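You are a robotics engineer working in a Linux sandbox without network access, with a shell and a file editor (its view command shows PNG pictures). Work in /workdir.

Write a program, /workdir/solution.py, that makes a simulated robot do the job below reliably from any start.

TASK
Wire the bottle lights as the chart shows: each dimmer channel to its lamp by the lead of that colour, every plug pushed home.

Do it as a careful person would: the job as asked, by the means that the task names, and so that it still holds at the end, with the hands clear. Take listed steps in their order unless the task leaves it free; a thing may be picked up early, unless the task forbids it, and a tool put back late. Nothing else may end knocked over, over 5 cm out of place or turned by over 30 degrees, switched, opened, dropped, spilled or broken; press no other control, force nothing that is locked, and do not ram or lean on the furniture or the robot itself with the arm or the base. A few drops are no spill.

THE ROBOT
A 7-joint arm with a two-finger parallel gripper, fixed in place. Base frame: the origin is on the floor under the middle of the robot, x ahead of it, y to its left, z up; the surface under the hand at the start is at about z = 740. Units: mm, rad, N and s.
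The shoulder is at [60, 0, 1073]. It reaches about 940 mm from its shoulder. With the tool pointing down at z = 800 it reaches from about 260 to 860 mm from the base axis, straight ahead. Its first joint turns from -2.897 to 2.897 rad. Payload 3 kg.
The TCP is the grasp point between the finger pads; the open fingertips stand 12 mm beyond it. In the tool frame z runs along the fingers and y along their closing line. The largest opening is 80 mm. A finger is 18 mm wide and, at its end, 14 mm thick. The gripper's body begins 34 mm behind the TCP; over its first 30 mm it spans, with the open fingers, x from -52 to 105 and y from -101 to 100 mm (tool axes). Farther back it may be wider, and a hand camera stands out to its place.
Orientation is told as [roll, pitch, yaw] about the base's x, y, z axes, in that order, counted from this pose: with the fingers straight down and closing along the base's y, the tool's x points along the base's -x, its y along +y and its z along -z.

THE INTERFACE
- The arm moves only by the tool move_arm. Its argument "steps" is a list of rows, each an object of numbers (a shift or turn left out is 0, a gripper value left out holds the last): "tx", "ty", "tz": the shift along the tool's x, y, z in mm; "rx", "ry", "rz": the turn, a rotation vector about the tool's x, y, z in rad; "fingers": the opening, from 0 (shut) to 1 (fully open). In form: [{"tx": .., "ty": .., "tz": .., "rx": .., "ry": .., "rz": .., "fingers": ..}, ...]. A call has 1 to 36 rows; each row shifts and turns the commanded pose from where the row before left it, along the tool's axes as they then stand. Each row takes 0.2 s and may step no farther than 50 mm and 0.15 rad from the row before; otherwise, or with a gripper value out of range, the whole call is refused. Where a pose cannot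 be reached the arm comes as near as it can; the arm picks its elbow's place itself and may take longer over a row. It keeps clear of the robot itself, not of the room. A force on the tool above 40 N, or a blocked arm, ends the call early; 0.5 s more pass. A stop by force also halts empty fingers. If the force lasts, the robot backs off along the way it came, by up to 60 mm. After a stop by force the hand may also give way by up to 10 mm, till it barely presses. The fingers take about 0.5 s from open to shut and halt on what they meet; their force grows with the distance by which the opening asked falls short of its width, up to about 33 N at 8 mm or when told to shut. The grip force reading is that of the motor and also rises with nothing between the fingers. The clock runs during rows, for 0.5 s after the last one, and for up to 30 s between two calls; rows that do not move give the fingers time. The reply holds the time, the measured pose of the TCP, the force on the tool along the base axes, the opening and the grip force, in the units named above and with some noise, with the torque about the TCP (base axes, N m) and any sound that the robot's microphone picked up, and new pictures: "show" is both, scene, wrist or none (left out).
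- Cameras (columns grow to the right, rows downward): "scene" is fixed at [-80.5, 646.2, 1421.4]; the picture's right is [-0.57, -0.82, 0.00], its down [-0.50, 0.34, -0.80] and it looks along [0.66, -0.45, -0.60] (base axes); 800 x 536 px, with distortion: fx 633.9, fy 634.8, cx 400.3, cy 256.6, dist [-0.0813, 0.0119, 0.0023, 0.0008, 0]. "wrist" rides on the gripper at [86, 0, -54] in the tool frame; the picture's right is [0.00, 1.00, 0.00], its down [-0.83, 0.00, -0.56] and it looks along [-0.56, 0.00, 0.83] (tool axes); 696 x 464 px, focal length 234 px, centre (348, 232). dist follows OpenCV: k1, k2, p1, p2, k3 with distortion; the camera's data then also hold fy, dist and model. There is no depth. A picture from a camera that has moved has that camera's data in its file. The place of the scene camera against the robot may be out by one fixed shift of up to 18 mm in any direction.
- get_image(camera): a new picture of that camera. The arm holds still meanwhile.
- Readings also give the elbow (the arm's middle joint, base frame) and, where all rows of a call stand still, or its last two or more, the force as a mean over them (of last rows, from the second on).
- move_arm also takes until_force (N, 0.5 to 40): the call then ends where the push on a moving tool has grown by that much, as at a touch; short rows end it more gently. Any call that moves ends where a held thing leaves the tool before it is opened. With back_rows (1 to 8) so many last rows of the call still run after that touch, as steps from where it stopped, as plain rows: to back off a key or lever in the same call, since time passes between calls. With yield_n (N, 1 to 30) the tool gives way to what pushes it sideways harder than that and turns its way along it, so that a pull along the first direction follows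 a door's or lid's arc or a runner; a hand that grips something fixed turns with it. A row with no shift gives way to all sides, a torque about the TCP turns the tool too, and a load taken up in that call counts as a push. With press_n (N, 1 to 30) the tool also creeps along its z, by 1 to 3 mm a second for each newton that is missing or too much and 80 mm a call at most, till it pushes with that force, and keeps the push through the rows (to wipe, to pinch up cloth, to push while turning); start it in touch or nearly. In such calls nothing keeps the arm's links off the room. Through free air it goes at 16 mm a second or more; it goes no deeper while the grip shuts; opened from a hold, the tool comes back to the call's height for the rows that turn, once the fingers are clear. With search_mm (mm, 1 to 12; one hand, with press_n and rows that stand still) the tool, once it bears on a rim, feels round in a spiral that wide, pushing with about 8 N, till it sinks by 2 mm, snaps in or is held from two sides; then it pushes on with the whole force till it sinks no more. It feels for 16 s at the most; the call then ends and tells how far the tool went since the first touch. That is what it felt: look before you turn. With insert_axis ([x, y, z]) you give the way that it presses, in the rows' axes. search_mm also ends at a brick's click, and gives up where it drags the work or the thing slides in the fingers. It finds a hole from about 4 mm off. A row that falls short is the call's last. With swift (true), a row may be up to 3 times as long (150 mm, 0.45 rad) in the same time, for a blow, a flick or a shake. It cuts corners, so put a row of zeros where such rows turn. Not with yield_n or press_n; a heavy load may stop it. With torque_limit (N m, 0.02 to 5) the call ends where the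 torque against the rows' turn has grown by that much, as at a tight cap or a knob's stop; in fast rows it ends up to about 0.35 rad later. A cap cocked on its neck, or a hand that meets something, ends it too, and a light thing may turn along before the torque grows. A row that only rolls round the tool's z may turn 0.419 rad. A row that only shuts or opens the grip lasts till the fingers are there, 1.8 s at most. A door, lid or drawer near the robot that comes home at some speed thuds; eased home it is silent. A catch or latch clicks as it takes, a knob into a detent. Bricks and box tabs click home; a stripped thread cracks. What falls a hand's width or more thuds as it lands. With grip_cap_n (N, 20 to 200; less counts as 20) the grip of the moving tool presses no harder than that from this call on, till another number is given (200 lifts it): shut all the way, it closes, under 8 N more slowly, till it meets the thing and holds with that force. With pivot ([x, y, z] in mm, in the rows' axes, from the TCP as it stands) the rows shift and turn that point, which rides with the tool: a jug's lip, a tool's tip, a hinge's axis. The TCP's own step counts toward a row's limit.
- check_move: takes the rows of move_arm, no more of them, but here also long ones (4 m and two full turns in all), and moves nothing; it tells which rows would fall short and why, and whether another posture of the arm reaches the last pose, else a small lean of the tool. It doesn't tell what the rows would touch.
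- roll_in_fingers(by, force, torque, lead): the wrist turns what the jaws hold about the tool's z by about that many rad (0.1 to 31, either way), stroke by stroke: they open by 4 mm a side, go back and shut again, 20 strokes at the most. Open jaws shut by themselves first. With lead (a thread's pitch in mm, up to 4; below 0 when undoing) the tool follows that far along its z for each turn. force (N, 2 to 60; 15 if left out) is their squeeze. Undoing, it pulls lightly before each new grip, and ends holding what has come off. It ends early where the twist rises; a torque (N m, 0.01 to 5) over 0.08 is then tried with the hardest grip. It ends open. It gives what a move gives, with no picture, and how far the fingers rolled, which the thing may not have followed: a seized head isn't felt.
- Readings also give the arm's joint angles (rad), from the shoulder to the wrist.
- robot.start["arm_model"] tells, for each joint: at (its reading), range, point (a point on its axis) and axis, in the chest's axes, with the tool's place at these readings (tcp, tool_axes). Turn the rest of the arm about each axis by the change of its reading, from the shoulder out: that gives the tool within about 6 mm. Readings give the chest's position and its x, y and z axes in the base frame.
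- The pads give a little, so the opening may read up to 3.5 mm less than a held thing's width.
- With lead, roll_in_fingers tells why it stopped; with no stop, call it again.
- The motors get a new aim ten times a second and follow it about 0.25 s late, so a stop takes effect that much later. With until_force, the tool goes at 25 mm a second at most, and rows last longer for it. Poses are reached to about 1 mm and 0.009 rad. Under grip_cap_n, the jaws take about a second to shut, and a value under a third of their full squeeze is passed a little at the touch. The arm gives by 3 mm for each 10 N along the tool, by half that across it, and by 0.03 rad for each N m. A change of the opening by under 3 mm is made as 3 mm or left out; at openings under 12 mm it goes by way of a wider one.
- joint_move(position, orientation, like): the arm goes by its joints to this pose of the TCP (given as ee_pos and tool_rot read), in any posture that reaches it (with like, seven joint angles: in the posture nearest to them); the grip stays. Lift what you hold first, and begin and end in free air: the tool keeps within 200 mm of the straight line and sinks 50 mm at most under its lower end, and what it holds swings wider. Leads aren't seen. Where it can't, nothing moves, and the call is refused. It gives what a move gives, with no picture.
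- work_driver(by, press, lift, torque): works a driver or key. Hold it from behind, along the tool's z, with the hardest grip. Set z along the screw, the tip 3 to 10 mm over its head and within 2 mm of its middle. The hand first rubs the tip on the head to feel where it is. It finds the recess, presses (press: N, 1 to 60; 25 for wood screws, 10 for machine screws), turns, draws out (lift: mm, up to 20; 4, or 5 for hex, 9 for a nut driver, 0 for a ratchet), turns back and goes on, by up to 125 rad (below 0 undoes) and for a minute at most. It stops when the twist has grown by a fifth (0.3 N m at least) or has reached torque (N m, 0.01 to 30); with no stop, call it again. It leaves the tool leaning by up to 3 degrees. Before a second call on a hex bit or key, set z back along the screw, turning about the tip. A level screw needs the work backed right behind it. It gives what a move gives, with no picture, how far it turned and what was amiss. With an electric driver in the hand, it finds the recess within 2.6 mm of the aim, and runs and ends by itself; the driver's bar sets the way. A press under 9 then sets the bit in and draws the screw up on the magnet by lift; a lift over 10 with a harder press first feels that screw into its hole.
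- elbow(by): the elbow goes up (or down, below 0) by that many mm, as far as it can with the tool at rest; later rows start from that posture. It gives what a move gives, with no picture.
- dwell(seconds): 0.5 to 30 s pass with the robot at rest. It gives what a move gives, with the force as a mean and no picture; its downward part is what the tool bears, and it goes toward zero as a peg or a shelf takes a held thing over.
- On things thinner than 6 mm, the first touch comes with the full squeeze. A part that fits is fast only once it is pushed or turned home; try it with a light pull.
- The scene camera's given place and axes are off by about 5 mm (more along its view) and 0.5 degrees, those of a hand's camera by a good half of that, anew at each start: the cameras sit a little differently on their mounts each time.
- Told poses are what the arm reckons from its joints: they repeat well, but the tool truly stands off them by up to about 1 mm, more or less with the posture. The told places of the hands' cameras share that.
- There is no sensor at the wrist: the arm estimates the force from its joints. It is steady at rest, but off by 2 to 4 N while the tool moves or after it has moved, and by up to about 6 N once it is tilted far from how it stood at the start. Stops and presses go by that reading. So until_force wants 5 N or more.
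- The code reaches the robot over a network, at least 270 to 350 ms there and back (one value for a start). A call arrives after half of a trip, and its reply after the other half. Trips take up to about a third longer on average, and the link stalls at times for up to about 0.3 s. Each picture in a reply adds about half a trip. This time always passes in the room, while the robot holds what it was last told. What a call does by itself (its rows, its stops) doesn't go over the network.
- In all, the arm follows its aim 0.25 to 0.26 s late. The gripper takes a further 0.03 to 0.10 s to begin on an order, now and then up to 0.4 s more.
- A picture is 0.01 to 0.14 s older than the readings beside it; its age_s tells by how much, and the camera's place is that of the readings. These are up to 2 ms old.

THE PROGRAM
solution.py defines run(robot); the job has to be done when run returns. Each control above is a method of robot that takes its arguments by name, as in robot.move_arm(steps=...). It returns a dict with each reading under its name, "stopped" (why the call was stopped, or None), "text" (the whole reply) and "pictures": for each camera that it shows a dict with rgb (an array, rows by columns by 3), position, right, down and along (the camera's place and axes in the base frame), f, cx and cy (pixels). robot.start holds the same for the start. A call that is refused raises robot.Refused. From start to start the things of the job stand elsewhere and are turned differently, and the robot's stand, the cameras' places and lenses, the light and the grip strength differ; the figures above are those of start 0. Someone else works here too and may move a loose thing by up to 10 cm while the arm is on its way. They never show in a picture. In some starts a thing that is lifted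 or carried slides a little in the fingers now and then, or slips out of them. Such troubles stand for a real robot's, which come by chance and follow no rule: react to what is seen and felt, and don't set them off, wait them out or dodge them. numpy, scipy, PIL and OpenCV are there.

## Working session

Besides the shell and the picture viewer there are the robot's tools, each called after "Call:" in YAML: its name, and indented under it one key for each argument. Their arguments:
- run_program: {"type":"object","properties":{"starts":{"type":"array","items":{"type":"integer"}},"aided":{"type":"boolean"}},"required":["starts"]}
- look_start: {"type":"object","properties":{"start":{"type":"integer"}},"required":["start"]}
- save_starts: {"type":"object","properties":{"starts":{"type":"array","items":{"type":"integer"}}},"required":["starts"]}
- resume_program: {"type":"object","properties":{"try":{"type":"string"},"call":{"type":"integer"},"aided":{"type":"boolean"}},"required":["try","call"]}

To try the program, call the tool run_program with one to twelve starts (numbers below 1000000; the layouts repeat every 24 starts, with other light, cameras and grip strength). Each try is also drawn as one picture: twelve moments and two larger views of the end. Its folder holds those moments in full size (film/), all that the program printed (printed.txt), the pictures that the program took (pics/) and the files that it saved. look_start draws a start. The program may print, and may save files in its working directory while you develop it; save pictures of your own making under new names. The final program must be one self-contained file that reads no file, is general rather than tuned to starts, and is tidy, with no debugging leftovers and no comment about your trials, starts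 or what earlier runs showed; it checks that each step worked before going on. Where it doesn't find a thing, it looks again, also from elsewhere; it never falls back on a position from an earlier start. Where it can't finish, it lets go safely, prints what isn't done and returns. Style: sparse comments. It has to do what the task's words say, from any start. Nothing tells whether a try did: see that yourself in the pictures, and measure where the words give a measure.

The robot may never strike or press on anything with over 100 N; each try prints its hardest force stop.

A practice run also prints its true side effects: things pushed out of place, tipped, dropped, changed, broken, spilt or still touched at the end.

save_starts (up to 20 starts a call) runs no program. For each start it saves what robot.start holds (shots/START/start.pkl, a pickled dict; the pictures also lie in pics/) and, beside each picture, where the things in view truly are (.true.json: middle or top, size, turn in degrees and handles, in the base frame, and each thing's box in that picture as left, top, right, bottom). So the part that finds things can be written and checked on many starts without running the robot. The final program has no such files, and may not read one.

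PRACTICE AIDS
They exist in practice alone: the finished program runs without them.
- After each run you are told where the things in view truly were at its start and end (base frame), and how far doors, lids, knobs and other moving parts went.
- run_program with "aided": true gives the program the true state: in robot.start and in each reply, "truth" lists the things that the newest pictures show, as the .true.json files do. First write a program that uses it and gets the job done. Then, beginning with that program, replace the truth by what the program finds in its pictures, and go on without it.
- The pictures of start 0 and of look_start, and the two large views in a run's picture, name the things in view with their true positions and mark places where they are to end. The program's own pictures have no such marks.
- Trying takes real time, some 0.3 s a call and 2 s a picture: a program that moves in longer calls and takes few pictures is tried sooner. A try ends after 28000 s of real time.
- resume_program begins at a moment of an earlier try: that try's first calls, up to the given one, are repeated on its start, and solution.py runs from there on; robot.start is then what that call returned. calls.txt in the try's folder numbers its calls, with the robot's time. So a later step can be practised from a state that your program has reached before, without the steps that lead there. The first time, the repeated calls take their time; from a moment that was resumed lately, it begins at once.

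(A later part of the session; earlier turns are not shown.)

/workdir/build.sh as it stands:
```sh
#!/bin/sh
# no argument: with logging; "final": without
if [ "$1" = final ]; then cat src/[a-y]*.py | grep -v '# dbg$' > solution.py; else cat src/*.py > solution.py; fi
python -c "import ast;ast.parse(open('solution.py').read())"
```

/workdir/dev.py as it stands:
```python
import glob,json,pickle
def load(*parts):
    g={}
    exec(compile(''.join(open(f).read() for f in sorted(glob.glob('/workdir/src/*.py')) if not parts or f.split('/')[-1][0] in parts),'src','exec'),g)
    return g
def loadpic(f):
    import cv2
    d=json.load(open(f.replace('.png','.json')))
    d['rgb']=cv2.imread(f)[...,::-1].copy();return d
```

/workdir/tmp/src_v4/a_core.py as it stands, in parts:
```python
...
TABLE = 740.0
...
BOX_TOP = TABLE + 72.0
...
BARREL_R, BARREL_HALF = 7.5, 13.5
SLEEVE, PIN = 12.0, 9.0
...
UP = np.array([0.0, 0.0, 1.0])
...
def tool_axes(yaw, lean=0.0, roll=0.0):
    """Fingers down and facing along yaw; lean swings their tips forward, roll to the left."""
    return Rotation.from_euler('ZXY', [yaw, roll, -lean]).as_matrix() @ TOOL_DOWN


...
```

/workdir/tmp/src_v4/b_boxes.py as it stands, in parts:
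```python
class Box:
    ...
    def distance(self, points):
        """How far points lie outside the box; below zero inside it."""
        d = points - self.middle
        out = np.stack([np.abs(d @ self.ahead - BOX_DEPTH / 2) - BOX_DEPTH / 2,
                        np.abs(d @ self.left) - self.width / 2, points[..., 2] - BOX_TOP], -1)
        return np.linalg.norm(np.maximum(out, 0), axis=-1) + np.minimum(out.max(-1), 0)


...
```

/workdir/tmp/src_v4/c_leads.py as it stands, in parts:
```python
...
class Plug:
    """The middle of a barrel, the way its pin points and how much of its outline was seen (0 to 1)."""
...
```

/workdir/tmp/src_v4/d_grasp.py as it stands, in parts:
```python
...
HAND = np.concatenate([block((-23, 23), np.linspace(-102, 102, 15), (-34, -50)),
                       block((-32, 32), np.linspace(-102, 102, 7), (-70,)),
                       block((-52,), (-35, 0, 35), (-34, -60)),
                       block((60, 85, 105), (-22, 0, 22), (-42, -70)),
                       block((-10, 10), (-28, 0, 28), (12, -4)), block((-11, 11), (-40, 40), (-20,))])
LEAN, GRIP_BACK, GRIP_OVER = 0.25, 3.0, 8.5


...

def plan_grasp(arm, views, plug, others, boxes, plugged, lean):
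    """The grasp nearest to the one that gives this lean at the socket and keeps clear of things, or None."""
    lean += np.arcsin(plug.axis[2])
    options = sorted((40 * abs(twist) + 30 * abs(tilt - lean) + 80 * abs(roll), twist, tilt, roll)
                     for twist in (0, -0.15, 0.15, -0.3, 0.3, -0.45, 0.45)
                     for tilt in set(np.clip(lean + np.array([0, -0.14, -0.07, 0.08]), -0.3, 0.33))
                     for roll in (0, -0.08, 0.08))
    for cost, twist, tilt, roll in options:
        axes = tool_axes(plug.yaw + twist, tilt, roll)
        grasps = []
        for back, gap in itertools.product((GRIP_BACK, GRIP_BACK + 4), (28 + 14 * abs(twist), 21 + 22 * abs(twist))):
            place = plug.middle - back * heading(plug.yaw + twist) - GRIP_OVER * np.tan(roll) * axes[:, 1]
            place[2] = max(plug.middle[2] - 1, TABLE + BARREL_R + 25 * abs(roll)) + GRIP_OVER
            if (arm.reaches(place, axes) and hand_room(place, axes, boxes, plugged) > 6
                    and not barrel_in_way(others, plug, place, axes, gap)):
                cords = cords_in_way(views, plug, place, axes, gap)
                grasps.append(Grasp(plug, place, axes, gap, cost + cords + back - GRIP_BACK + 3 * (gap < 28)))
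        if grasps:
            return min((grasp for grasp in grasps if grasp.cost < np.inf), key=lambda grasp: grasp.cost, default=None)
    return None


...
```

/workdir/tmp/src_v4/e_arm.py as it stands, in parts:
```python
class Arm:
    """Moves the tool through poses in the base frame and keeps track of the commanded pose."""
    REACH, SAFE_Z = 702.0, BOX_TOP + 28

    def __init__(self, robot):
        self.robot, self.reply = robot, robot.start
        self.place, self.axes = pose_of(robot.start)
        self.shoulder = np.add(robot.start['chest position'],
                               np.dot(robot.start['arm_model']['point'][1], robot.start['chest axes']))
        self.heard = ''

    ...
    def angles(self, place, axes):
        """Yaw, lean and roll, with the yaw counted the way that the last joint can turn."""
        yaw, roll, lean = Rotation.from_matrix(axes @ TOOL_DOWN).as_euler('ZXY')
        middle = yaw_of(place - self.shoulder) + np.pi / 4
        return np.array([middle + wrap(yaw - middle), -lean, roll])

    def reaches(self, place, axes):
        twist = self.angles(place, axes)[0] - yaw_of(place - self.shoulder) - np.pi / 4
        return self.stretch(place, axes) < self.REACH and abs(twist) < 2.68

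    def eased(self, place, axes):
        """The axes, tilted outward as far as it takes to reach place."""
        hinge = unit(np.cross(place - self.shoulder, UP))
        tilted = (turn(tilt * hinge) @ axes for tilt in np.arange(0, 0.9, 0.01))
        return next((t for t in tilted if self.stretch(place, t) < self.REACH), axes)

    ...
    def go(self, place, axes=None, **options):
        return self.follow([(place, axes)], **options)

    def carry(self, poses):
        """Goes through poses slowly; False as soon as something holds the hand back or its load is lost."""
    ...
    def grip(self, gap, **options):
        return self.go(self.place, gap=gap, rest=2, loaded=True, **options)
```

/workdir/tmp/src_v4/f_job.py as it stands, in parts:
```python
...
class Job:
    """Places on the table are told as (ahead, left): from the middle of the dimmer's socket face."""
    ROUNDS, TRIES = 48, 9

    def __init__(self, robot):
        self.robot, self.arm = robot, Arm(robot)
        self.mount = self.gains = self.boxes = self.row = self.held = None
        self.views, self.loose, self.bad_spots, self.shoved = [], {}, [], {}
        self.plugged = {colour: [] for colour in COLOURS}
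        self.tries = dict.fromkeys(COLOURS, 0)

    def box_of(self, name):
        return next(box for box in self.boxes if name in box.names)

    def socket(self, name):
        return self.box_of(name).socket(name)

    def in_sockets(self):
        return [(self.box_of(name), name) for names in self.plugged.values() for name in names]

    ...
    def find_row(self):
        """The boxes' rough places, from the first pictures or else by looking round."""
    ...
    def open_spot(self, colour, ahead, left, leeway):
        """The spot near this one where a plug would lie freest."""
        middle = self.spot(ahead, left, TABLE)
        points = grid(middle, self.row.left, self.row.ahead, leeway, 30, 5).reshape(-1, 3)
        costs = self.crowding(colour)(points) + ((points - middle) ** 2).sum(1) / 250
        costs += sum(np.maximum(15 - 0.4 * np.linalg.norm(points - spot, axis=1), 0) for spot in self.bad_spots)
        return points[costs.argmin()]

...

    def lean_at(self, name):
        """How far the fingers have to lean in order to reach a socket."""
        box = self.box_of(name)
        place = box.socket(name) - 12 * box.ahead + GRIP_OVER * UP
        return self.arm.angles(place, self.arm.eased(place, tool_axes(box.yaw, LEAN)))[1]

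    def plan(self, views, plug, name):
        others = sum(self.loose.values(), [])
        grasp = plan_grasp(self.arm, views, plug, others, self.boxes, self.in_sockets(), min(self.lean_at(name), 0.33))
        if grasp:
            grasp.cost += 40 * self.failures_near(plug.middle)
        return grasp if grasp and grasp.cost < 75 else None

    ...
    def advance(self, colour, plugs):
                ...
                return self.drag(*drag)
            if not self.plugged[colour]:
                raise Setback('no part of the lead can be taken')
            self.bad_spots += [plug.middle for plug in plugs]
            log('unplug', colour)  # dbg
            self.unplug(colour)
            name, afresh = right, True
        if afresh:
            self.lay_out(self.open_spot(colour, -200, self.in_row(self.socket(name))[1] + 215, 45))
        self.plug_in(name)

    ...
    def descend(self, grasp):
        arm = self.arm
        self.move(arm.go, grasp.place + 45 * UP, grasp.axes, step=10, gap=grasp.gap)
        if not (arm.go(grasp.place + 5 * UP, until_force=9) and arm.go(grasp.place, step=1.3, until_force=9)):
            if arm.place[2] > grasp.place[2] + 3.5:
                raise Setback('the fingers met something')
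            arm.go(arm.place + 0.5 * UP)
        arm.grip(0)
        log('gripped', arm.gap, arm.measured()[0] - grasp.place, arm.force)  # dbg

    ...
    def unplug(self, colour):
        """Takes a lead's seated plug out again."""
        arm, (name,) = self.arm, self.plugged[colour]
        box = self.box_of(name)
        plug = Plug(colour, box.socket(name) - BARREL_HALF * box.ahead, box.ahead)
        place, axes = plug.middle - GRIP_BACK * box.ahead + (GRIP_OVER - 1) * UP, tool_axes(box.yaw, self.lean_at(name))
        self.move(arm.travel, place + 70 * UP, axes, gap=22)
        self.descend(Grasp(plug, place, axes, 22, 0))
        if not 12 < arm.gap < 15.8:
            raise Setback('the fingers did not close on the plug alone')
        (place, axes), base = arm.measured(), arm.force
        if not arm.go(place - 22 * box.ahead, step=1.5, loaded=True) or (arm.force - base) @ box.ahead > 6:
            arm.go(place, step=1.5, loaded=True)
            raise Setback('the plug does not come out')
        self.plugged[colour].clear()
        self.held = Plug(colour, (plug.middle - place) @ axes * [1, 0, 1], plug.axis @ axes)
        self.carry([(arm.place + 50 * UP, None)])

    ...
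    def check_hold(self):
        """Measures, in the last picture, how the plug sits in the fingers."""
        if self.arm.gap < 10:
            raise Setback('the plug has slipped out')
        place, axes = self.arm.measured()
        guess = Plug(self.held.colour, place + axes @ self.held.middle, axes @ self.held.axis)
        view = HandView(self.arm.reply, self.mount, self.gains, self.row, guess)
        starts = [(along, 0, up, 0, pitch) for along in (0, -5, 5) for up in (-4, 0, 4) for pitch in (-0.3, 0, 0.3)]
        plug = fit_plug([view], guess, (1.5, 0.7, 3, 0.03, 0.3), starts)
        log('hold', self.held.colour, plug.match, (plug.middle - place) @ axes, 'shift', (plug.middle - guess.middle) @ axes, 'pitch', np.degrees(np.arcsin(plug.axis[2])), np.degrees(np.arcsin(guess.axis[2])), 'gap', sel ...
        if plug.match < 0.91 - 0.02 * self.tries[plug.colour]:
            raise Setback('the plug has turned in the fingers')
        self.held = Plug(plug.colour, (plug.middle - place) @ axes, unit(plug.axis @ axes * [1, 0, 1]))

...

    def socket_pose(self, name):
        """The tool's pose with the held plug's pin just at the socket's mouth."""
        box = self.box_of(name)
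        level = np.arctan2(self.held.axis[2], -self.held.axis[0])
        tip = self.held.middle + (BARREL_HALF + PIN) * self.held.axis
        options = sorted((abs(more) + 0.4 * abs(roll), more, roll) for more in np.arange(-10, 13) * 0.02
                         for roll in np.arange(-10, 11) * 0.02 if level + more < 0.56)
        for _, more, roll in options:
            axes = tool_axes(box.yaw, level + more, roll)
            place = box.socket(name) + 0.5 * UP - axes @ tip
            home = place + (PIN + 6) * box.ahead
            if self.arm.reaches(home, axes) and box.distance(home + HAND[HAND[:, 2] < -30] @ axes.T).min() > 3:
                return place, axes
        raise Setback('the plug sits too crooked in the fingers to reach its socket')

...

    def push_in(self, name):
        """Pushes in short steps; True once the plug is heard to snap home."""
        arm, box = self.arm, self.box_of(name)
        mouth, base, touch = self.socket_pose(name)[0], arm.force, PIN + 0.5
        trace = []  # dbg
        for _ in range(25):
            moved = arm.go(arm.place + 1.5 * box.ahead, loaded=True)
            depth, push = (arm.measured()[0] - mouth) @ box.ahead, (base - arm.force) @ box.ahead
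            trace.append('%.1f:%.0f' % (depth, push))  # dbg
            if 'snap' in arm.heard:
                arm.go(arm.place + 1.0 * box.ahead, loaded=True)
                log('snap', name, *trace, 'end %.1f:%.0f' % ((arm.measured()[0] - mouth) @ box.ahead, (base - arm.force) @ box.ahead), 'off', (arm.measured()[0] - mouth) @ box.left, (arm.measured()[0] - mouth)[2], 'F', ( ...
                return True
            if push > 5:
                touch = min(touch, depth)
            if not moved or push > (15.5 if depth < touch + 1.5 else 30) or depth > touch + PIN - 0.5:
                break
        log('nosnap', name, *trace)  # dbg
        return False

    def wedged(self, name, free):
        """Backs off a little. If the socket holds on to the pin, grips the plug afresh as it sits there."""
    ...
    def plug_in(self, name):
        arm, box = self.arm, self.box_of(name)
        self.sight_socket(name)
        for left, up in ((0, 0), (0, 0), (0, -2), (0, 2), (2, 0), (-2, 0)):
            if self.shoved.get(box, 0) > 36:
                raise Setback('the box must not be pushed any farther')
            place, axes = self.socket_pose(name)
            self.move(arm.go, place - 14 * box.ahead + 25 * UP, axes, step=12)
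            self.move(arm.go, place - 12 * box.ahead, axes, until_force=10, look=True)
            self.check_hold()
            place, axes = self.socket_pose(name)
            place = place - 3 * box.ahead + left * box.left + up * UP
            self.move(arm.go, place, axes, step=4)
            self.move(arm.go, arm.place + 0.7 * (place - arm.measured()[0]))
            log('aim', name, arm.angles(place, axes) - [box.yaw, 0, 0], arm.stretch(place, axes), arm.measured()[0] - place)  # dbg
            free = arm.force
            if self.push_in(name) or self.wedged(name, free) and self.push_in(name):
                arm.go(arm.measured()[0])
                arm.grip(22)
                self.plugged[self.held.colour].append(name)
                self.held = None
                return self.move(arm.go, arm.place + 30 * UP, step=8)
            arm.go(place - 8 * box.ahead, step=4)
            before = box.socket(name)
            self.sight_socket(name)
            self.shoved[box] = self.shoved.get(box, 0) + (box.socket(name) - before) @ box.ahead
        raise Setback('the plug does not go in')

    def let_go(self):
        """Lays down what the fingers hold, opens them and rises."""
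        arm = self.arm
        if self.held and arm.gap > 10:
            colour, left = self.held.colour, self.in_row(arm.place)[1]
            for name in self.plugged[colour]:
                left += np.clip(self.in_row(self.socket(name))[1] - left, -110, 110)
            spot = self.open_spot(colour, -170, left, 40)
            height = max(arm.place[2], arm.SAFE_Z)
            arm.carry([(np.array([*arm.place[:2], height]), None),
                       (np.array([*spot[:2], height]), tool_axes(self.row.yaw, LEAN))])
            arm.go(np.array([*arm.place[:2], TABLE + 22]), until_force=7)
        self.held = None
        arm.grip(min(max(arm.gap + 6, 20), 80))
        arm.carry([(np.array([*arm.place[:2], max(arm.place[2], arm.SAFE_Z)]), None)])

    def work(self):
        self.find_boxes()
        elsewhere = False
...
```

View /workdir/tmp/m.png

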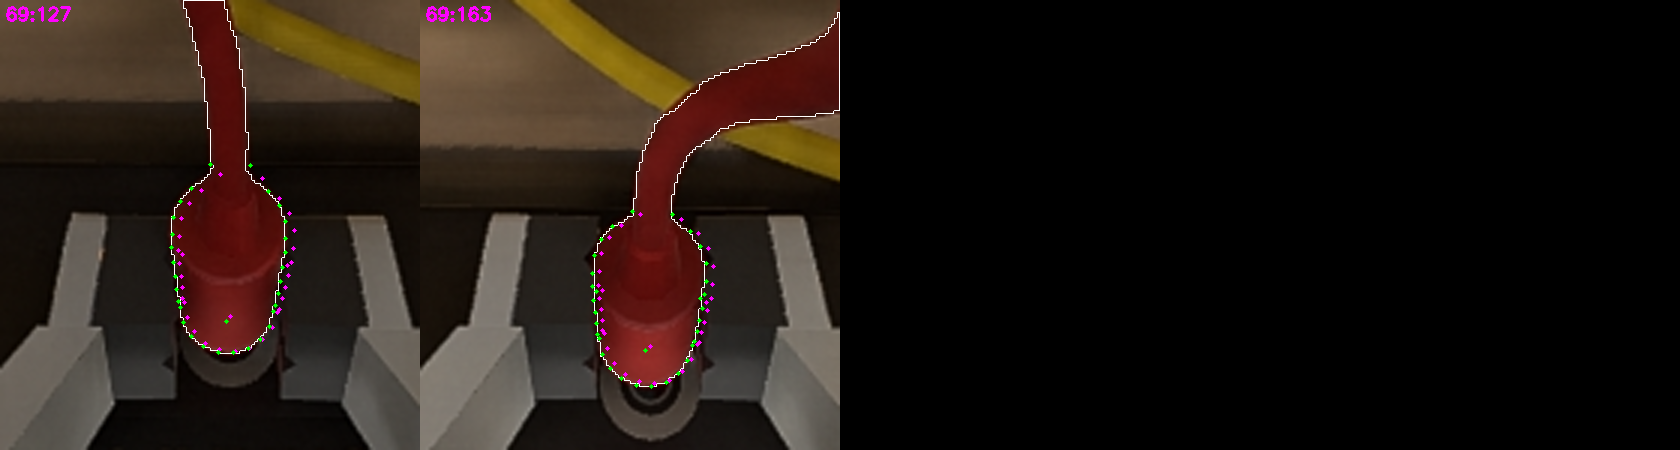

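```bash
cd /workdir && python - <<'E'
import re
def sub(f,a,b):
    s=open(f).read(); assert s.count(a)==1,(f,a,s.count(a)); open(f,'w').write(s.replace(a,b))
sub('src/e_arm.py','702.0, BOX_TOP','711.0, BOX_TOP')
d='src/d_grasp.py'
sub(d,'''LEAN, GRIP_BACK, GRIP_OVER = 0.25, 3.0, 8.5
''','''BODY = HAND[HAND[:, 2] < -30]
LEAN, GRIP_BACK, GRIP_OVER = 0.25, 3.0, 8.5
''')
sub(d,'''def plan_grasp(arm, views, plug, others, boxes, plugged, lean):
    """The grasp nearest to the one that gives this lean at the socket and keeps clear of things, or None."""
    lean += np.arcsin(plug.axis[2])
    options = sorted((40 * abs(twist) + 30 * abs(tilt - lean) + 80 * abs(roll), twist, tilt, roll)
                     for twist in (0, -0.15, 0.15, -0.3, 0.3, -0.45, 0.45)
                     for tilt in set(np.clip(lean + np.array([0, -0.14, -0.07, 0.08]), -0.3, 0.33))
                     for roll in (0, -0.08, 0.08))
''','''def plan_grasp(arm, views, plug, others, boxes, plugged, least_lean):
    """The plainest grasp that keeps clear of things and lets the fingers lean enough at the socket, or None."""
    pitch = np.arcsin(plug.axis[2])
    best = max(LEAN, least_lean + 0.05) + pitch
    tilts = set(np.clip(best + np.array([0, -0.14, -0.07, 0.08]), -0.3, max(0.33, least_lean + 0.02)))
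    options = sorted((40 * abs(twist) + 30 * abs(tilt - best) + 80 * abs(roll), twist, tilt, roll)
                     for twist in (0, -0.15, 0.15, -0.3, 0.3, -0.45, 0.45) for roll in (0, -0.08, 0.08)
                     for tilt in tilts if tilt - pitch > least_lean)
''')
f='src/f_job.py'
sub(f,'''    def lean_at(self, name):
        """How far the fingers have to lean in order to reach a socket."""
        box = self.box_of(name)
        place = box.socket(name) - 12 * box.ahead + GRIP_OVER * UP
        return self.arm.angles(place, self.arm.eased(place, tool_axes(box.yaw, LEAN)))[1]
''','''    def can_push(self, box, place, axes):
        """Whether the hand can go on from this pose at a socket's mouth till the plug is home."""
        home = place + (PIN + 3) * box.ahead
        return self.arm.reaches(home, axes) and box.distance(home + BODY @ axes.T).min() > 3

    def least_lean(self, name):
        """How far the fingers have to lean in order to reach a socket."""
        box = self.box_of(name)
        place = box.socket(name) - (PIN + BARREL_HALF + GRIP_BACK) * box.ahead + GRIP_OVER * UP
        return next((lean for lean in np.arange(0, 0.36, 0.02) for roll in self.ROLLS
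                     if self.can_push(box, place, tool_axes(box.yaw, lean, roll))), 0.36)
''')
sub(f,'''    ROUNDS, TRIES = 48, 9
''','''    ROUNDS, TRIES = 48, 9
    ROLLS = np.arange(-12, 13) * 0.02
''')
sub(f,"self.in_sockets(), min(self.lean_at(name), 0.33))","self.in_sockets(), self.least_lean(name))")
sub(f,'''        place, axes = plug.middle - GRIP_BACK * box.ahead + (GRIP_OVER - 1) * UP, tool_axes(box.yaw, self.lean_at(name))
''','''        place = plug.middle - GRIP_BACK * box.ahead + (GRIP_OVER - 1) * UP
        axes = tool_axes(box.yaw, max(LEAN, self.least_lean(name) + 0.08))
''')
sub(f,"0.91 - 0.02 * self.tries","0.885 - 0.02 * self.tries")
sub(f,"self.row.ahead, leeway, 30, 5)","self.row.ahead, leeway, 15, 5)")
sub(f,"self.open_spot(colour, -200,","self.open_spot(colour, -195,")
sub(f,'''    def socket_pose(self, name):
        """The tool's pose with the held plug's pin just at the socket's mouth."""
''','''    def socket_pose(self, name, pitch=0.0):
        """The tool's pose with the held plug's pin just at the socket's mouth, pointing up by about pitch."""
''')
sub(f,'''        options = sorted((abs(more) + 0.4 * abs(roll), more, roll) for more in np.arange(-10, 13) * 0.02
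                         for roll in np.arange(-10, 11) * 0.02 if level + more < 0.56)
        for _, more, roll in options:
            axes = tool_axes(box.yaw, level + more, roll)
            place = box.socket(name) + 0.5 * UP - axes @ tip
            home = place + (PIN + 6) * box.ahead
            if self.arm.reaches(home, axes) and box.distance(home + HAND[HAND[:, 2] < -30] @ axes.T).min() > 3:
                return place, axes
''','''        options = sorted((abs(off) + 0.15 * abs(roll), level + pitch + off - 0.015, roll)
                         for off in np.arange(-3, 4) * 0.015 for roll in self.ROLLS)
        for _, lean, roll in options:
            axes = tool_axes(box.yaw, lean, roll)
            place = box.socket(name) + 0.5 * UP - axes @ tip
            if lean < 0.56 and self.can_push(box, place, axes):
                return place, axes
''')
sub(f,'''    def push_in(self, name):
        """Pushes in short steps; True once the plug is heard to snap home."""
        arm, box = self.arm, self.box_of(name)
        mouth, base, touch = self.socket_pose(name)[0], arm.force, PIN + 0.5
''','''    def push_in(self, name, mouth):
        """Pushes in short steps; True once the plug is heard to snap home."""
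        arm, box = self.arm, self.box_of(name)
        base, touch = arm.force, PIN + 0.5
''')
sub(f,'''        for left, up in ((0, 0), (0, 0), (0, -2), (0, 2), (2, 0), (-2, 0)):
''','''        for left, up, pitch in ((0, 0, 0), (0, 0, -0.05), (0, -2, 0.04), (0, 2, -0.04), (2, 0, 0), (-2, 0, 0)):
''')
sub(f,'''            place, axes = self.socket_pose(name)
            place = place - 3 * box.ahead + left * box.left + up * UP
''','''            mouth, axes = self.socket_pose(name, pitch)
            place = mouth - 3 * box.ahead + left * box.left + up * UP
''')
sub(f,"if self.push_in(name) or self.wedged(name, free) and self.push_in(name):","if self.push_in(name, mouth) or self.wedged(name, free) and self.push_in(name, mouth):")
sub(f,'''            arm.go(np.array([*arm.place[:2], TABLE + 22]), until_force=7)
        self.held = None
        arm.grip(min(max(arm.gap + 6, 20), 80))
        arm.carry([(np.array([*arm.place[:2], max(arm.place[2], arm.SAFE_Z)]), None)])
''','''            arm.go(np.array([*arm.place[:2], TABLE + 22]), until_force=7)
            arm.grip(30)
        self.held = None
        arm.grip(min(max(arm.gap + 6, 20), 80))
        if arm.carry([(np.array([*arm.place[:2], max(arm.place[2], arm.SAFE_Z)]), None)]):
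            arm.grip(80)
''')
E
grep -n "lean_at\|socket_pose" src/*.py; sh build.sh
```

```text
src/f_job.py:369:    def socket_pose(self, name, pitch=0.0):
src/f_job.py:386:        axes = self.socket_pose(name)[1]
src/f_job.py:438:            place, axes = self.socket_pose(name)
src/f_job.py:442:            mouth, axes = self.socket_pose(name, pitch)
```

```bash
cd /workdir && python - <<'E'
def sub(f,a,b):
    s=open(f).read(); assert s.count(a)==1,(f,a,s.count(a)); open(f,'w').write(s.replace(a,b))
f='src/f_job.py'
sub(f,'''        arm = self.arm
        if self.held and arm.gap > 10:
''','''        arm = self.arm
        gap = np.clip(arm.gap + 6, 20, 80)
        if self.held and arm.gap > 10:
''')
sub(f,'''            arm.grip(30)
        self.held = None
        arm.grip(min(max(arm.gap + 6, 20), 80))
''','''            gap = 34
        self.held = None
        arm.grip(gap)
''')
E
sh build.sh
cat > t39.py <<'E'
import pickle, numpy as np, types, time
from dev import load
g=load(); g['log']=lambda *a:None
globals().update(g)
for s in (1,2,3,7,15,18,4):
    st=pickle.load(open(f'shots/{s}/start.pkl','rb'))
    job=Job(types.SimpleNamespace(start=st)); job.find_row()
    t=time.time(); least=job.least_lean('GIN'); t=time.time()-t
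    out=[]
    for level in (least,least+0.05,0.25,0.45):
        axes=tool_axes(0,level)
        job.held=Plug('green',np.array([3,0,-8.5])@axes,axes[0])
        try:
            p,a=job.socket_pose('GIN'); an=job.arm.angles(p,a); out.append('%.2f: more %.3f roll %.2f'%(level,an[1]-level,an[2]))
        except Setback: out.append('%.2f: no'%level)
    print(s,'%.2f %.2fs'%(least,t),job.least_lean('3'),out)
E
python t39.py
```

```text
1 0.30 0.03s 0.0 ['0.30: more -0.015 roll -0.08', '0.35: more -0.015 roll 0.00', '0.25: more 0.030 roll -0.08', '0.45: more -0.015 roll 0.00']
2 0.16 0.02s 0.0 ['0.16: more -0.015 roll -0.06', '0.21: more -0.015 roll 0.00', '0.25: more -0.015 roll 0.00', '0.45: more -0.015 roll 0.00']
3 0.30 0.03s 0.0 ['0.30: more 0.000 roll -0.08', '0.35: more -0.015 roll -0.02', '0.25: no', '0.45: more -0.015 roll 0.00']
7 0.28 0.03s 0.0 ['0.28: more 0.000 roll -0.08', '0.33: more -0.015 roll -0.02', '0.25: more 0.030 roll -0.08', '0.45: more -0.015 roll 0.00']
15 0.34 0.03s 0.0 ['0.34: more 0.000 roll -0.14', '0.39: more -0.015 roll -0.10', '0.25: no', '0.45: more -0.015 roll -0.04']
18 0.28 0.03s 0.0 ['0.28: more -0.015 roll -0.08', '0.33: more -0.015 roll -0.02', '0.25: more 0.000 roll -0.08', '0.45: more -0.015 roll 0.00']
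4 0.00 0.00s 0.0 ['0.00: more -0.015 roll 0.00', '0.05: more -0.015 roll 0.00', '0.25: more -0.015 roll 0.00', '0.45: more -0.015 roll 0.00']
```

Call:
run_program:
  starts: [72,73,74,75,76,77,78,79,80,81,87,90]

```text
start 72: the program ran to its end; ended at 931 s after 443 calls; force stops 0; side effects: none; picture: runs/017_start72/film.png
truly, at the start (base frame, mm): red lead middle [541.0, 2.0, 743.0]; red plug middle [618.0, 83.0, 747.0], turned -61.0 degrees; red plug middle [650.0, 25.0, 747.0], turned -61.0 degrees; yellow lead middle [366.0, 392.0, 744.0]; yellow plug middle [469.0, 433.0, 748.0], turned -85.0 degrees; yellow plug middle [475.0, 368.0, 747.0], turned -85.0 degrees; blue lead middle [480.0, 287.0, 743.0]; blue plug middle [561.0, 364.0, 747.0], turned -64.0 degrees; blue plug middle [590.0, 305.0, 747.0], turned -64.0 degrees; white lead middle [701.0, -85.0, 743.0]; white plug middle [746.0, 17.0, 747.0], turned -41.0 degrees; white plug middle [796.0, -27.0, 747.0], turned -41.0 degrees; green lead middle [381.0, 457.0, 744.0]; green plug middle [451.0, 544.0, 747.0], turned -55.0 degrees; green plug middle [488.0, 490.0, 747.0], turned -56.0 degrees; orange lead middle [533.0, 94.0, 743.0]
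truly, at the end (base frame, mm): red lead middle [491.0, 369.0, 760.0]; red plug middle [532.0, 494.0, 776.0], turned -60.0 degrees; red plug middle [617.0, 347.0, 777.0], turned -60.0 degrees; yellow lead middle [501.0, 399.0, 763.0]; yellow plug middle [495.0, 557.0, 776.0], turned -58.0 degrees; yellow plug middle [635.0, 316.0, 776.0], turned -61.0 degrees; blue lead middle [626.0, 145.0, 758.0]; blue plug middle [654.0, 284.0, 775.0], turned -58.0 degrees; blue plug middle [755.0, 108.0, 776.0], turned -60.0 degrees; white lead middle [540.0, 294.0, 756.0]; white plug middle [569.0, 429.0, 776.0], turned -59.0 degrees; white plug middle [670.0, 253.0, 776.0], turned -61.0 degrees; green lead middle [699.0, 70.0, 771.0]; green plug middle [829.0, -20.0, 776.0], turned -61.0 degrees; green plug middle [689.0, 222.0, 776.0], turned 121.0 degrees; orange lead middle [665.0, 92.0, 766.0]
All twelve plugs are home.
{'red': 0, 'yellow': 0, 'blue': 0, 'white': 0, 'green': 0, 'orange': 0}

start 73: the program ran to its end; ended at 1049 s after 475 calls; force stops 0; side effects: none; picture: runs/017_start73/film.png
truly, at the start (base frame, mm): red lead middle [645.0, 143.0, 745.0]; red plug middle [753.0, 163.0, 747.0], turned -95.0 degrees; red plug middle [748.0, 96.0, 747.0], turned -96.0 degrees; yellow lead middle [450.0, 396.0, 743.0]; yellow plug middle [536.0, 466.0, 747.0], turned -68.0 degrees; yellow plug middle [561.0, 405.0, 747.0], turned -68.0 degrees; blue lead middle [560.0, 291.0, 743.0]; blue plug middle [626.0, 380.0, 747.0], turned -54.0 degrees; blue plug middle [665.0, 327.0, 747.0], turned -54.0 degrees; white lead middle [751.0, -107.0, 743.0]; white plug middle [781.0, 1.0, 747.0], turned -33.0 degrees; white plug middle [837.0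, -35.0, 747.0], turned -33.0 degrees; green lead middle [348.0, 466.0, 743.0]; green plug middle [424.0, 548.0, 747.0], turned -60.0 degrees; green plug middle [457.0, 491.0, 747.0], turned -60.0 degrees; orange lead middle [569.0, 201.0, 745.0]
truly, at the end (base frame, mm): red lead middle [536.0, 429.0, 756.0]; red plug middle [582.0, 543.0, 776.0], turned -60.0 degrees; red plug middle [667.0, 397.0, 776.0], turned -61.0 degrees; yellow lead middle [562.0, 457.0, 765.0]; yellow plug middle [685.0, 366.0, 776.0], turned -61.0 degrees; yellow plug middle [545.0, 608.0, 776.0], turned 120.0 degrees; blue lead middle [674.0, 199.0, 758.0]; blue plug middle [703.0, 334.0, 776.0], turned -59.0 degrees; white lead middle [592.0, 353.0, 767.0]; white plug middle [721.0, 303.0, 776.0], turned -60.0 degrees; white plug middle [619.0, 480.0, 776.0], turned 120.0 degrees; green lead middle [746.0, 114.0, 763.0]; green plug middle [739.0, 272.0, 776.0], turned -60.0 degrees; orange lead middle [716.0, 118.0, 754.0]; orange plug middle [757.0, 240.0, 776.0], turned -59.0 degrees; peach bottle plinth middle [638.0, 576.0, 776.0], turned -60.0 degrees
All twelve plugs are home.
{'red': 0, 'yellow': 1, 'blue': 0, 'white': 0, 'green': 0, 'orange': 0}

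start 74: the program ran to its end; ended at 941 s after 449 calls; force stops 0; side effects: none; picture: runs/017_start74/film.png
truly, at the start (base frame, mm): red lead middle [615.0, -2.0, 743.0]; red plug middle [682.0, 88.0, 747.0], turned -54.0 degrees; red plug middle [720.0, 35.0, 747.0], turned -54.0 degrees; yellow lead middle [446.0, 358.0, 743.0]; yellow plug middle [550.0, 398.0, 747.0], turned -86.0 degrees; yellow plug middle [555.0, 333.0, 747.0], turned -86.0 degrees; blue lead middle [553.0, 256.0, 743.0]; blue plug middle [629.0, 338.0, 747.0], turned -60.0 degrees; blue plug middle [662.0, 281.0, 747.0], turned -60.0 degrees; white lead middle [747.0, -96.0, 743.0]; white plug middle [800.0, 2.0, 747.0], turned -46.0 degrees; white plug middle [846.0, -45.0, 747.0], turned -46.0 degrees; green lead middle [336.0, 460.0, 743.0]; green plug middle [444.0, 489.0, 747.0], turned -92.0 degrees; green plug middle [441.0, 423.0, 747.0], turned -92.0 degrees; orange lead middle [636.0, 108.0, 743.0]
truly, at the end (base frame, mm): red lead middle [540.0, 370.0, 759.0]; red plug middle [582.0, 494.0, 776.0], turned -59.0 degrees; red plug middle [667.0, 347.0, 776.0], turned -61.0 degrees; yellow lead middle [552.0, 400.0, 757.0]; yellow plug middle [545.0, 557.0, 776.0], turned -58.0 degrees; yellow plug middle [685.0, 316.0, 776.0], turned -62.0 degrees; blue lead middle [673.0, 151.0, 756.0]; blue plug middle [703.0, 284.0, 776.0], turned -58.0 degrees; blue plug middle [804.0, 108.0, 776.0], turned -61.0 degrees; white lead middle [591.0, 304.0, 768.0]; white plug middle [721.0, 254.0, 776.0], turned -61.0 degrees; white plug middle [619.0, 430.0, 777.0], turned 121.0 degrees; green lead middle [752.0, 71.0, 766.0]; green plug middle [879.0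, -20.0, 776.0], turned -61.0 degrees; green plug middle [739.0, 222.0, 776.0], turned 121.0 degrees; orange lead middle [713.0, 75.0, 757.0]
All twelve plugs are home.
{'red': 0, 'yellow': 0, 'blue': 0, 'white': 0, 'green': 0, 'orange': 0}

start 75: the program ran to its end; ended at 1282 s after 571 calls; force stops 0; side effects: none; picture: runs/017_start75/film.png
truly, at the start (base frame, mm): red lead middle [510.0, 414.0, 743.0]; red plug middle [465.0, 516.0, 747.0], turned 7.0 degrees; red plug middle [530.0, 523.0, 747.0], turned 7.0 degrees; yellow lead middle [91.0, 507.0, 746.0]; yellow plug middle [117.0, 612.0, 748.0], turned -29.0 degrees; yellow plug middle [173.0, 586.0, 748.0], turned -34.0 degrees; blue lead middle [170.0, 553.0, 743.0]; blue plug middle [203.0, 659.0, 747.0], turned -35.0 degrees; blue plug middle [259.0, 623.0, 747.0], turned -35.0 degrees; white lead middle [637.0, 353.0, 743.0]; white plug middle [596.0, 457.0, 747.0], turned 4.0 degrees; white plug middle [662.0, 462.0, 747.0], turned 4.0 degrees; green lead middle [45.0, 539.0, 743.0]; green plug middle [-14.0, 630.0, 747.0], turned 10.0 degrees; green plug middle [50.0, 654.0, 747.0], turned 15.0 degrees; orange lead middle [349.0, 498.0, 743.0]
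truly, at the end (base frame, mm): red lead middle [156.0, 608.0, 757.0]; red plug middle [98.0, 725.0, 776.0], turned -14.0 degrees; red plug middle [262.0, 682.0, 776.0], turned -16.0 degrees; yellow lead middle [143.0, 637.0, 757.0]; yellow plug middle [296.0, 672.0, 776.0], turned -18.0 degrees; blue lead middle [400.0, 565.0, 770.0]; blue plug middle [529.0, 610.0, 776.0], turned -15.0 degrees; blue plug middle [332.0, 663.0, 776.0], turned 166.0 degrees; white lead middle [241.0, 599.0, 768.0]; white plug middle [366.0, 654.0, 776.0], turned -16.0 degrees; white plug middle [169.0, 706.0, 776.0], turned 165.0 degrees; green lead middle [519.0, 547.0, 768.0]; green plug middle [672.0, 572.0, 776.0], turned -16.0 degrees; green plug middle [402.0, 644.0, 776.0], turned 168.0 degrees; orange lead middle [482.0, 532.0, 767.0]; orange plug middle [600.0, 591.0, 776.0], turned -16.0 degrees
All twelve plugs are home.
{'red': 0, 'yellow': 0, 'blue': 3, 'white': 0, 'green': 4, 'orange': 0}

start 76: the program ran to its end; ended at 934 s after 448 calls; force stops 0; side effects: none; picture: runs/017_start76/film.png
truly, at the start (base frame, mm): red lead middle [514.0, -126.0, 743.0]; red plug middle [560.0, -25.0, 747.0], turned -42.0 degrees; red plug middle [609.0, -68.0, 747.0], turned -42.0 degrees; yellow lead middle [344.0, 257.0, 743.0]; yellow plug middle [427.0, 332.0, 747.0], turned -65.0 degrees; yellow plug middle [455.0, 272.0, 747.0], turned -65.0 degrees; blue lead middle [409.0, 118.0, 743.0]; blue plug middle [480.0, 204.0, 747.0], turned -57.0 degrees; blue plug middle [516.0, 148.0, 747.0], turned -57.0 degrees; white lead middle [636.0, -229.0, 743.0]; white plug middle [690.0, -132.0, 747.0], turned -46.0 degrees; white plug middle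 [735.0, -179.0, 747.0], turned -46.0 degrees; green lead middle [307.0, 384.0, 743.0]; green plug middle [371.0, 476.0, 747.0], turned -52.0 degrees; green plug middle [412.0, 423.0, 747.0], turned -52.0 degrees; orange lead middle [483.0, 80.0, 743.0]
truly, at the end (base frame, mm): red lead middle [448.0, 277.0, 771.0]; red plug middle [567.0, 247.0, 776.0], turned -62.0 degrees; red plug middle [482.0, 393.0, 776.0], turned 121.0 degrees; yellow lead middle [453.0, 300.0, 758.0]; yellow plug middle [445.0, 457.0, 776.0], turned -57.0 degrees; yellow plug middle [585.0, 216.0, 776.0], turned -61.0 degrees; blue lead middle [573.0, 50.0, 757.0]; blue plug middle [603.0, 184.0, 776.0], turned -58.0 degrees; blue plug middle [705.0, 8.0, 776.0], turned -61.0 degrees; white lead middle [493.0, 204.0, 767.0]; white plug middle [621.0, 153.0, 776.0], turned -60.0 degrees; white plug middle [519.0, 330.0, 776.0], turned 120.0 degrees; green lead middle [653.0, -30.0, 766.0]; green plug middle [779.0, -120.0, 776.0], turned -60.0 degrees; green plug middle [639.0, 122.0, 776.0], turned 120.0 degrees; orange lead middle [621.0, -39.0, 754.0]
All twelve plugs are home.
{'red': 0, 'yellow': 0, 'blue': 0, 'white': 0, 'green': 0, 'orange': 0}

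start 77: the program ran to its end; ended at 924 s after 434 calls; force stops 0; side effects: none; picture: runs/017_start77/film.png
truly, at the start (base frame, mm): red lead middle [575.0, 65.0, 743.0]; red plug middle [668.0, 127.0, 747.0], turned -74.0 degrees; red plug middle [686.0, 63.0, 747.0], turned -74.0 degrees; yellow lead middle [405.0, 378.0, 743.0]; yellow plug middle [460.0, 475.0, 747.0], turned -47.0 degrees; yellow plug middle [505.0, 426.0, 747.0], turned -47.0 degrees; blue lead middle [499.0, 296.0, 743.0]; blue plug middle [575.0, 378.0, 747.0], turned -60.0 degrees; blue plug middle [608.0, 321.0, 747.0], turned -60.0 degrees; white lead middle [687.0, -71.0, 743.0]; white plug middle [761.0, 13.0, 747.0], turned -59.0 degrees; white plug middle [796.0, -44.0, 747.0], turned -59.0 degrees; green lead middle [404.0, 479.0, 743.0]; green plug middle [447.0, 579.0, 747.0], turned -37.0 degrees; green plug middle [500.0, 539.0, 747.0], turned -37.0 degrees; orange lead middle [541.0, 154.0, 743.0]
truly, at the end (base frame, mm): red lead middle [487.0, 433.0, 763.0]; red plug middle [617.0, 397.0, 776.0], turned -61.0 degrees; red plug middle [532.0, 543.0, 776.0], turned 120.0 degrees; yellow lead middle [501.0, 449.0, 770.0]; yellow plug middle [495.0, 608.0, 776.0], turned -60.0 degrees; yellow plug middle [635.0, 366.0, 776.0], turned -61.0 degrees; blue lead middle [623.0, 200.0, 756.0]; blue plug middle [653.0, 334.0, 776.0], turned -59.0 degrees; blue plug middle [754.0, 157.0, 776.0], turned -61.0 degrees; white lead middle [539.0, 343.0, 763.0]; white plug middle [568.0, 479.0, 776.0], turned -60.0 degrees; white plug middle [671.0, 303.0, 776.0], turned -60.0 degrees; green lead middle [702.0, 118.0, 767.0]; green plug middle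 [829.0, 29.0, 776.0], turned -61.0 degrees; green plug middle [689.0, 271.0, 776.0], turned 122.0 degrees; orange lead middle [664.0, 120.0, 756.0]
All twelve plugs are home.
{'red': 0, 'yellow': 0, 'blue': 0, 'white': 0, 'green': 0, 'orange': 0}

start 78: the program ran to its end; ended at 902 s after 434 calls; force stops 0; side effects: none; picture: runs/017_start78/film.png
truly, at the start (base frame, mm): red lead middle [624.0, 80.0, 743.0]; red plug middle [700.0, 162.0, 747.0], turned -60.0 degrees; red plug middle [733.0, 105.0, 747.0], turned -60.0 degrees; yellow lead middle [382.0, 347.0, 743.0]; yellow plug middle [439.0, 443.0, 747.0], turned -48.0 degrees; yellow plug middle [483.0, 395.0, 747.0], turned -48.0 degrees; blue lead middle [488.0, 301.0, 743.0]; blue plug middle [567.0, 380.0, 747.0], turned -62.0 degrees; blue plug middle [597.0, 321.0, 747.0], turned -62.0 degrees; white lead middle [646.0, -25.0, 743.0]; white plug middle [745.0, 25.0, 747.0], turned -80.0 degrees; white plug middle [756.0, -40.0, 747.0], turned -80.0 degrees; green lead middle [346.0, 593.0, 743.0]; green plug middle [442.0, 649.0, 747.0], turned -77.0 degrees; green plug middle [457.0, 585.0, 747.0], turned -77.0 degrees; orange lead middle [525.0, 164.0, 743.0]
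truly, at the end (base frame, mm): red lead middle [492.0, 419.0, 756.0]; red plug middle [617.0, 397.0, 777.0], turned -60.0 degrees; yellow lead middle [503.0, 453.0, 756.0]; yellow plug middle [635.0, 366.0, 776.0], turned -62.0 degrees; blue lead middle [624.0, 199.0, 756.0]; blue plug middle [653.0, 333.0, 775.0], turned -58.0 degrees; blue plug middle [755.0, 158.0, 776.0], turned -61.0 degrees; white lead middle [540.0, 344.0, 758.0]; white plug middle [671.0, 303.0, 776.0], turned -60.0 degrees; green lead middle [693.0, 113.0, 765.0]; green plug middle [689.0, 271.0, 776.0], turned -57.0 degrees; green plug middle [828.0, 30.0, 776.0], turned -63.0 degrees; orange lead middle [665.0, 117.0, 756.0]; orange plug middle [707.0, 241.0, 776.0], turned -59.0 degrees; orange plug middle [791.0, 94.0, 775.0], turned -61.0 degrees; mixer bottle plinth middle [848.0, 126.0, 776.0], turned -60.0 degrees
All twelve plugs are home.
{'red': 0, 'yellow': 0, 'blue': 0, 'white': 0, 'green': 0, 'orange': 0}

start 79: the program ran to its end; ended at 967 s after 437 calls; force stops 0; side effects: none; picture: runs/017_start79/film.png
truly, at the start (base frame, mm): red lead middle [614.0, 26.0, 743.0]; red plug middle [709.0, 86.0, 747.0], turned -75.0 degrees; red plug middle [725.0, 22.0, 747.0], turned -75.0 degrees; yellow lead middle [439.0, 320.0, 743.0]; yellow plug middle [517.0, 399.0, 747.0], turned -62.0 degrees; yellow plug middle [548.0, 341.0, 747.0], turned -62.0 degrees; blue lead middle [542.0, 261.0, 743.0]; blue plug middle [617.0, 344.0, 747.0], turned -59.0 degrees; blue plug middle [650.0, 288.0, 747.0], turned -59.0 degrees; white lead middle [767.0, -130.0, 743.0]; white plug middle [824.0, -34.0, 747.0], turned -48.0 degrees; white plug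 middle [868.0, -83.0, 747.0], turned -48.0 degrees; green lead middle [385.0, 548.0, 743.0]; green plug middle [493.0, 577.0, 747.0], turned -92.0 degrees; green plug middle [491.0, 511.0, 747.0], turned -92.0 degrees; orange lead middle [564.0, 141.0, 743.0]
truly, at the end (base frame, mm): red lead middle [540.0, 371.0, 758.0]; red plug middle [582.0, 494.0, 776.0], turned -60.0 degrees; red plug middle [667.0, 347.0, 776.0], turned -60.0 degrees; yellow lead middle [554.0, 401.0, 761.0]; yellow plug middle [545.0, 557.0, 776.0], turned -59.0 degrees; yellow plug middle [685.0, 316.0, 776.0], turned -61.0 degrees; blue lead middle [672.0, 151.0, 757.0]; blue plug middle [703.0, 284.0, 776.0], turned -59.0 degrees; blue plug middle [805.0, 108.0, 776.0], turned -62.0 degrees; white lead middle [593.0, 305.0, 768.0]; white plug middle [721.0, 253.0, 776.0], turned -61.0 degrees; white plug middle [619.0, 429.0, 776.0], turned 120.0 degrees; green lead middle [746.0, 65.0, 762.0]; green plug middle [739.0, 222.0, 776.0], turned -60.0 degrees; green plug middle [879.0, -21.0, 776.0], turned -61.0 degrees; orange lead middle [717.0, 68.0, 754.0]
All twelve plugs are home.
{'red': 0, 'yellow': 0, 'blue': 0, 'white': 0, 'green': 0, 'orange': 0}

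start 80: the program ran to its end; ended at 990 s after 441 calls; force stops 0; side effects: none; picture: runs/017_start80/film.png
truly, at the start (base frame, mm): red lead middle [566.0, 83.0, 743.0]; red plug middle [655.0, 150.0, 747.0], turned -70.0 degrees; red plug middle [678.0, 88.0, 747.0], turned -70.0 degrees; yellow lead middle [390.0, 373.0, 743.0]; yellow plug middle [447.0, 469.0, 747.0], turned -48.0 degrees; yellow plug middle [491.0, 420.0, 747.0], turned -48.0 degrees; blue lead middle [458.0, 298.0, 743.0]; blue plug middle [557.0, 349.0, 747.0], turned -80.0 degrees; blue plug middle [568.0, 284.0, 747.0], turned -80.0 degrees; white lead middle [600.0, -16.0, 743.0]; white plug middle [700.0, 33.0, 747.0], turned -81.0 degrees; white plug middle [710.0, -32.0, 747.0], turned -81.0 degrees; green lead middle [362.0, 503.0, 743.0]; green plug middle [437.0, 585.0, 747.0], turned -60.0 degrees; green plug middle [471.0, 528.0, 747.0], turned -60.0 degrees; orange lead middle [561.0, 188.0, 743.0]
truly, at the end (base frame, mm): red lead middle [489.0, 436.0, 765.0]; red plug middle [617.0, 397.0, 776.0], turned -61.0 degrees; red plug middle [531.0, 548.0, 776.0], turned 119.0 degrees; yellow lead middle [502.0, 454.0, 769.0]; yellow plug middle [495.0, 612.0, 776.0], turned -60.0 degrees; yellow plug middle [635.0, 366.0, 776.0], turned -62.0 degrees; blue lead middle [628.0, 193.0, 755.0]; blue plug middle [653.0, 334.0, 775.0], turned -58.0 degrees; blue plug middle [755.0, 158.0, 776.0], turned -61.0 degrees; white lead middle [539.0, 346.0, 761.0]; white plug middle [567.0, 484.0, 776.0], turned -61.0 degrees; white plug middle [671.0, 303.0, 776.0], turned -60.0 degrees; green lead middle [700.0, 118.0, 771.0]; green plug middle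 [829.0, 30.0, 776.0], turned -61.0 degrees; green plug middle [689.0, 272.0, 776.0], turned 122.0 degrees; orange lead middle [664.0, 143.0, 767.0]
All twelve plugs are home.
{'red': 0, 'yellow': 0, 'blue': 0, 'white': 0, 'green': 0, 'orange': 0}

start 81: the program ran to its end; ended at 988 s after 459 calls; force stops 0; side effects: none; picture: runs/017_start81/film.png
truly, at the start (base frame, mm): red lead middle [607.0, -76.0, 743.0]; red plug middle [646.0, 29.0, 747.0], turned -38.0 degrees; red plug middle [698.0, -12.0, 747.0], turned -38.0 degrees; yellow lead middle [436.0, 305.0, 743.0]; yellow plug middle [512.0, 387.0, 747.0], turned -60.0 degrees; yellow plug middle [545.0, 330.0, 747.0], turned -60.0 degrees; blue lead middle [499.0, 196.0, 743.0]; blue plug middle [575.0, 278.0, 747.0], turned -60.0 degrees; blue plug middle [608.0, 221.0, 747.0], turned -60.0 degrees; white lead middle [695.0, -140.0, 743.0]; white plug middle [789.0, -80.0, 747.0], turned -75.0 degrees; white plug middle [806.0, -144.0, 747.0], turned -75.0 degrees; green lead middle [322.0, 332.0, 743.0]; green plug middle [372.0, 432.0, 747.0], turned -44.0 degrees; green plug middle [420.0, 386.0, 747.0], turned -44.0 degrees; orange lead middle [502.0, 87.0, 743.0]
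truly, at the end (base frame, mm): red lead middle [493.0, 342.0, 765.0]; red plug middle [617.0, 297.0, 776.0], turned -61.0 degrees; red plug middle [532.0, 444.0, 776.0], turned 118.0 degrees; yellow lead middle [507.0, 354.0, 769.0]; yellow plug middle [635.0, 266.0, 776.0], turned -61.0 degrees; yellow plug middle [495.0, 508.0, 776.0], turned 121.0 degrees; blue lead middle [629.0, 94.0, 756.0]; blue plug middle [653.0, 234.0, 776.0], turned -59.0 degrees; blue plug middle [755.0, 58.0, 776.0], turned -60.0 degrees; white lead middle [539.0, 245.0, 760.0]; white plug middle [569.0, 380.0, 776.0], turned -60.0 degrees; white plug middle [671.0, 203.0, 776.0], turned -60.0 degrees; green lead middle [702.0, 20.0, 770.0]; green plug middle [829.0, -70.0, 776.0], turned -61.0 degrees; green plug middle [689.0, 171.0, 776.0], turned 123.0 degrees; orange lead middle [666.0, 42.0, 767.0]
All twelve plugs are home.
{'red': 0, 'yellow': 0, 'blue': 0, 'white': 0, 'green': 0, 'orange': 0}

start 87: the program ran to its end; ended at 927 s after 441 calls; force stops 0; side effects: none; picture: runs/017_start87/film.png
truly, at the start (base frame, mm): red lead middle [501.0, 380.0, 744.0]; red plug middle [577.0, 471.0, 747.0], turned -53.0 degrees; red plug middle [597.0, 414.0, 747.0], turned -47.0 degrees; yellow lead middle [166.0, 462.0, 744.0]; yellow plug middle [184.0, 568.0, 747.0], turned -30.0 degrees; yellow plug middle [246.0, 544.0, 747.0], turned -30.0 degrees; blue lead middle [298.0, 467.0, 743.0]; blue plug middle [308.0, 578.0, 747.0], turned -23.0 degrees; blue plug middle [368.0, 552.0, 747.0], turned -23.0 degrees; white lead middle [730.0, 330.0, 743.0]; white plug middle [683.0, 431.0, 747.0], turned 8.0 degrees; white plug middle [749.0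, 440.0, 747.0], turned 8.0 degrees; green lead middle [87.0, 399.0, 741.0]; green plug middle [57.0, 507.0, 747.0], turned -2.0 degrees; green plug middle [127.0, 502.0, 748.0], turned 0.0 degrees; orange lead middle [434.0, 377.0, 744.0]
truly, at the end (base frame, mm): red lead middle [226.0, 538.0, 758.0]; red plug middle [169.0, 655.0, 776.0], turned -14.0 degrees; red plug middle [333.0, 611.0, 776.0], turned -16.0 degrees; yellow lead middle [213.0, 568.0, 757.0]; yellow plug middle [98.0, 674.0, 776.0], turned -14.0 degrees; yellow plug middle [367.0, 601.0, 776.0], turned -17.0 degrees; blue lead middle [479.0, 475.0, 756.0]; blue plug middle [403.0, 591.0, 776.0], turned -13.0 degrees; blue plug middle [599.0, 539.0, 776.0], turned -16.0 degrees; white lead middle [312.0, 532.0, 768.0]; white plug middle [437.0, 583.0, 776.0], turned -16.0 degrees; white plug middle [240.0, 636.0, 776.0], turned 166.0 degrees; green lead middle [595.0, 477.0, 763.0]; green plug middle [742.0, 501.0, 776.0], turned -16.0 degrees; green plug middle [472.0, 573.0, 776.0], turned -14.0 degrees; orange lead middle [565.0, 448.0, 757.0]
All twelve plugs are home.
{'red': 0, 'yellow': 0, 'blue': 0, 'white': 0, 'green': 0, 'orange': 0}

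start 90: the program ran to its end; ended at 940 s after 444 calls; force stops 0; side effects: none; picture: runs/017_start90/film.png
truly, at the start (base frame, mm): red lead middle [475.0, 341.0, 743.0]; red plug middle [485.0, 446.0, 748.0], turned -24.0 degrees; red plug middle [544.0, 433.0, 747.0], turned -23.0 degrees; yellow lead middle [201.0, 473.0, 744.0]; yellow plug middle [144.0, 572.0, 747.0], turned 15.0 degrees; yellow plug middle [205.0, 580.0, 747.0], turned 13.0 degrees; blue lead middle [279.0, 493.0, 745.0]; blue plug middle [279.0, 603.0, 747.0], turned -17.0 degrees; blue plug middle [342.0, 586.0, 747.0], turned -18.0 degrees; white lead middle [674.0, 395.0, 743.0]; white plug middle [637.0, 500.0, 747.0], turned 2.0 degrees; white plug middle [703.0, 502.0, 747.0], turned 2.0 degrees; green lead middle [26.0, 451.0, 742.0]; green plug middle [19.0, 562.0, 747.0], turned -13.0 degrees; green plug middle [82.0, 547.0, 747.0], turned -13.0 degrees; orange lead middle [420.0, 413.0, 743.0]
truly, at the end (base frame, mm): red lead middle [192.0, 573.0, 758.0]; red plug middle [133.0, 690.0, 776.0], turned -14.0 degrees; red plug middle [297.0, 646.0, 776.0], turned -15.0 degrees; yellow lead middle [179.0, 617.0, 763.0]; yellow plug middle [332.0, 637.0, 776.0], turned -17.0 degrees; yellow plug middle [62.0, 708.0, 776.0], turned 167.0 degrees; blue lead middle [441.0, 511.0, 757.0]; blue plug middle [367.0, 627.0, 776.0], turned -14.0 degrees; blue plug middle [564.0, 575.0, 776.0], turned -16.0 degrees; white lead middle [276.0, 563.0, 768.0]; white plug middle [402.0, 618.0, 776.0], turned -15.0 degrees; white plug middle [205.0, 670.0, 776.0], turned 165.0 degrees; green lead middle [552.0, 502.0, 762.0]; green plug middle [437.0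, 609.0, 776.0], turned -15.0 degrees; green plug middle [707.0, 536.0, 776.0], turned -16.0 degrees; orange lead middle [531.0, 483.0, 755.0]
All twelve plugs are home.
{'red': 0, 'yellow': 0, 'blue': 0, 'white': 0, 'green': 0, 'orange': 0}
```

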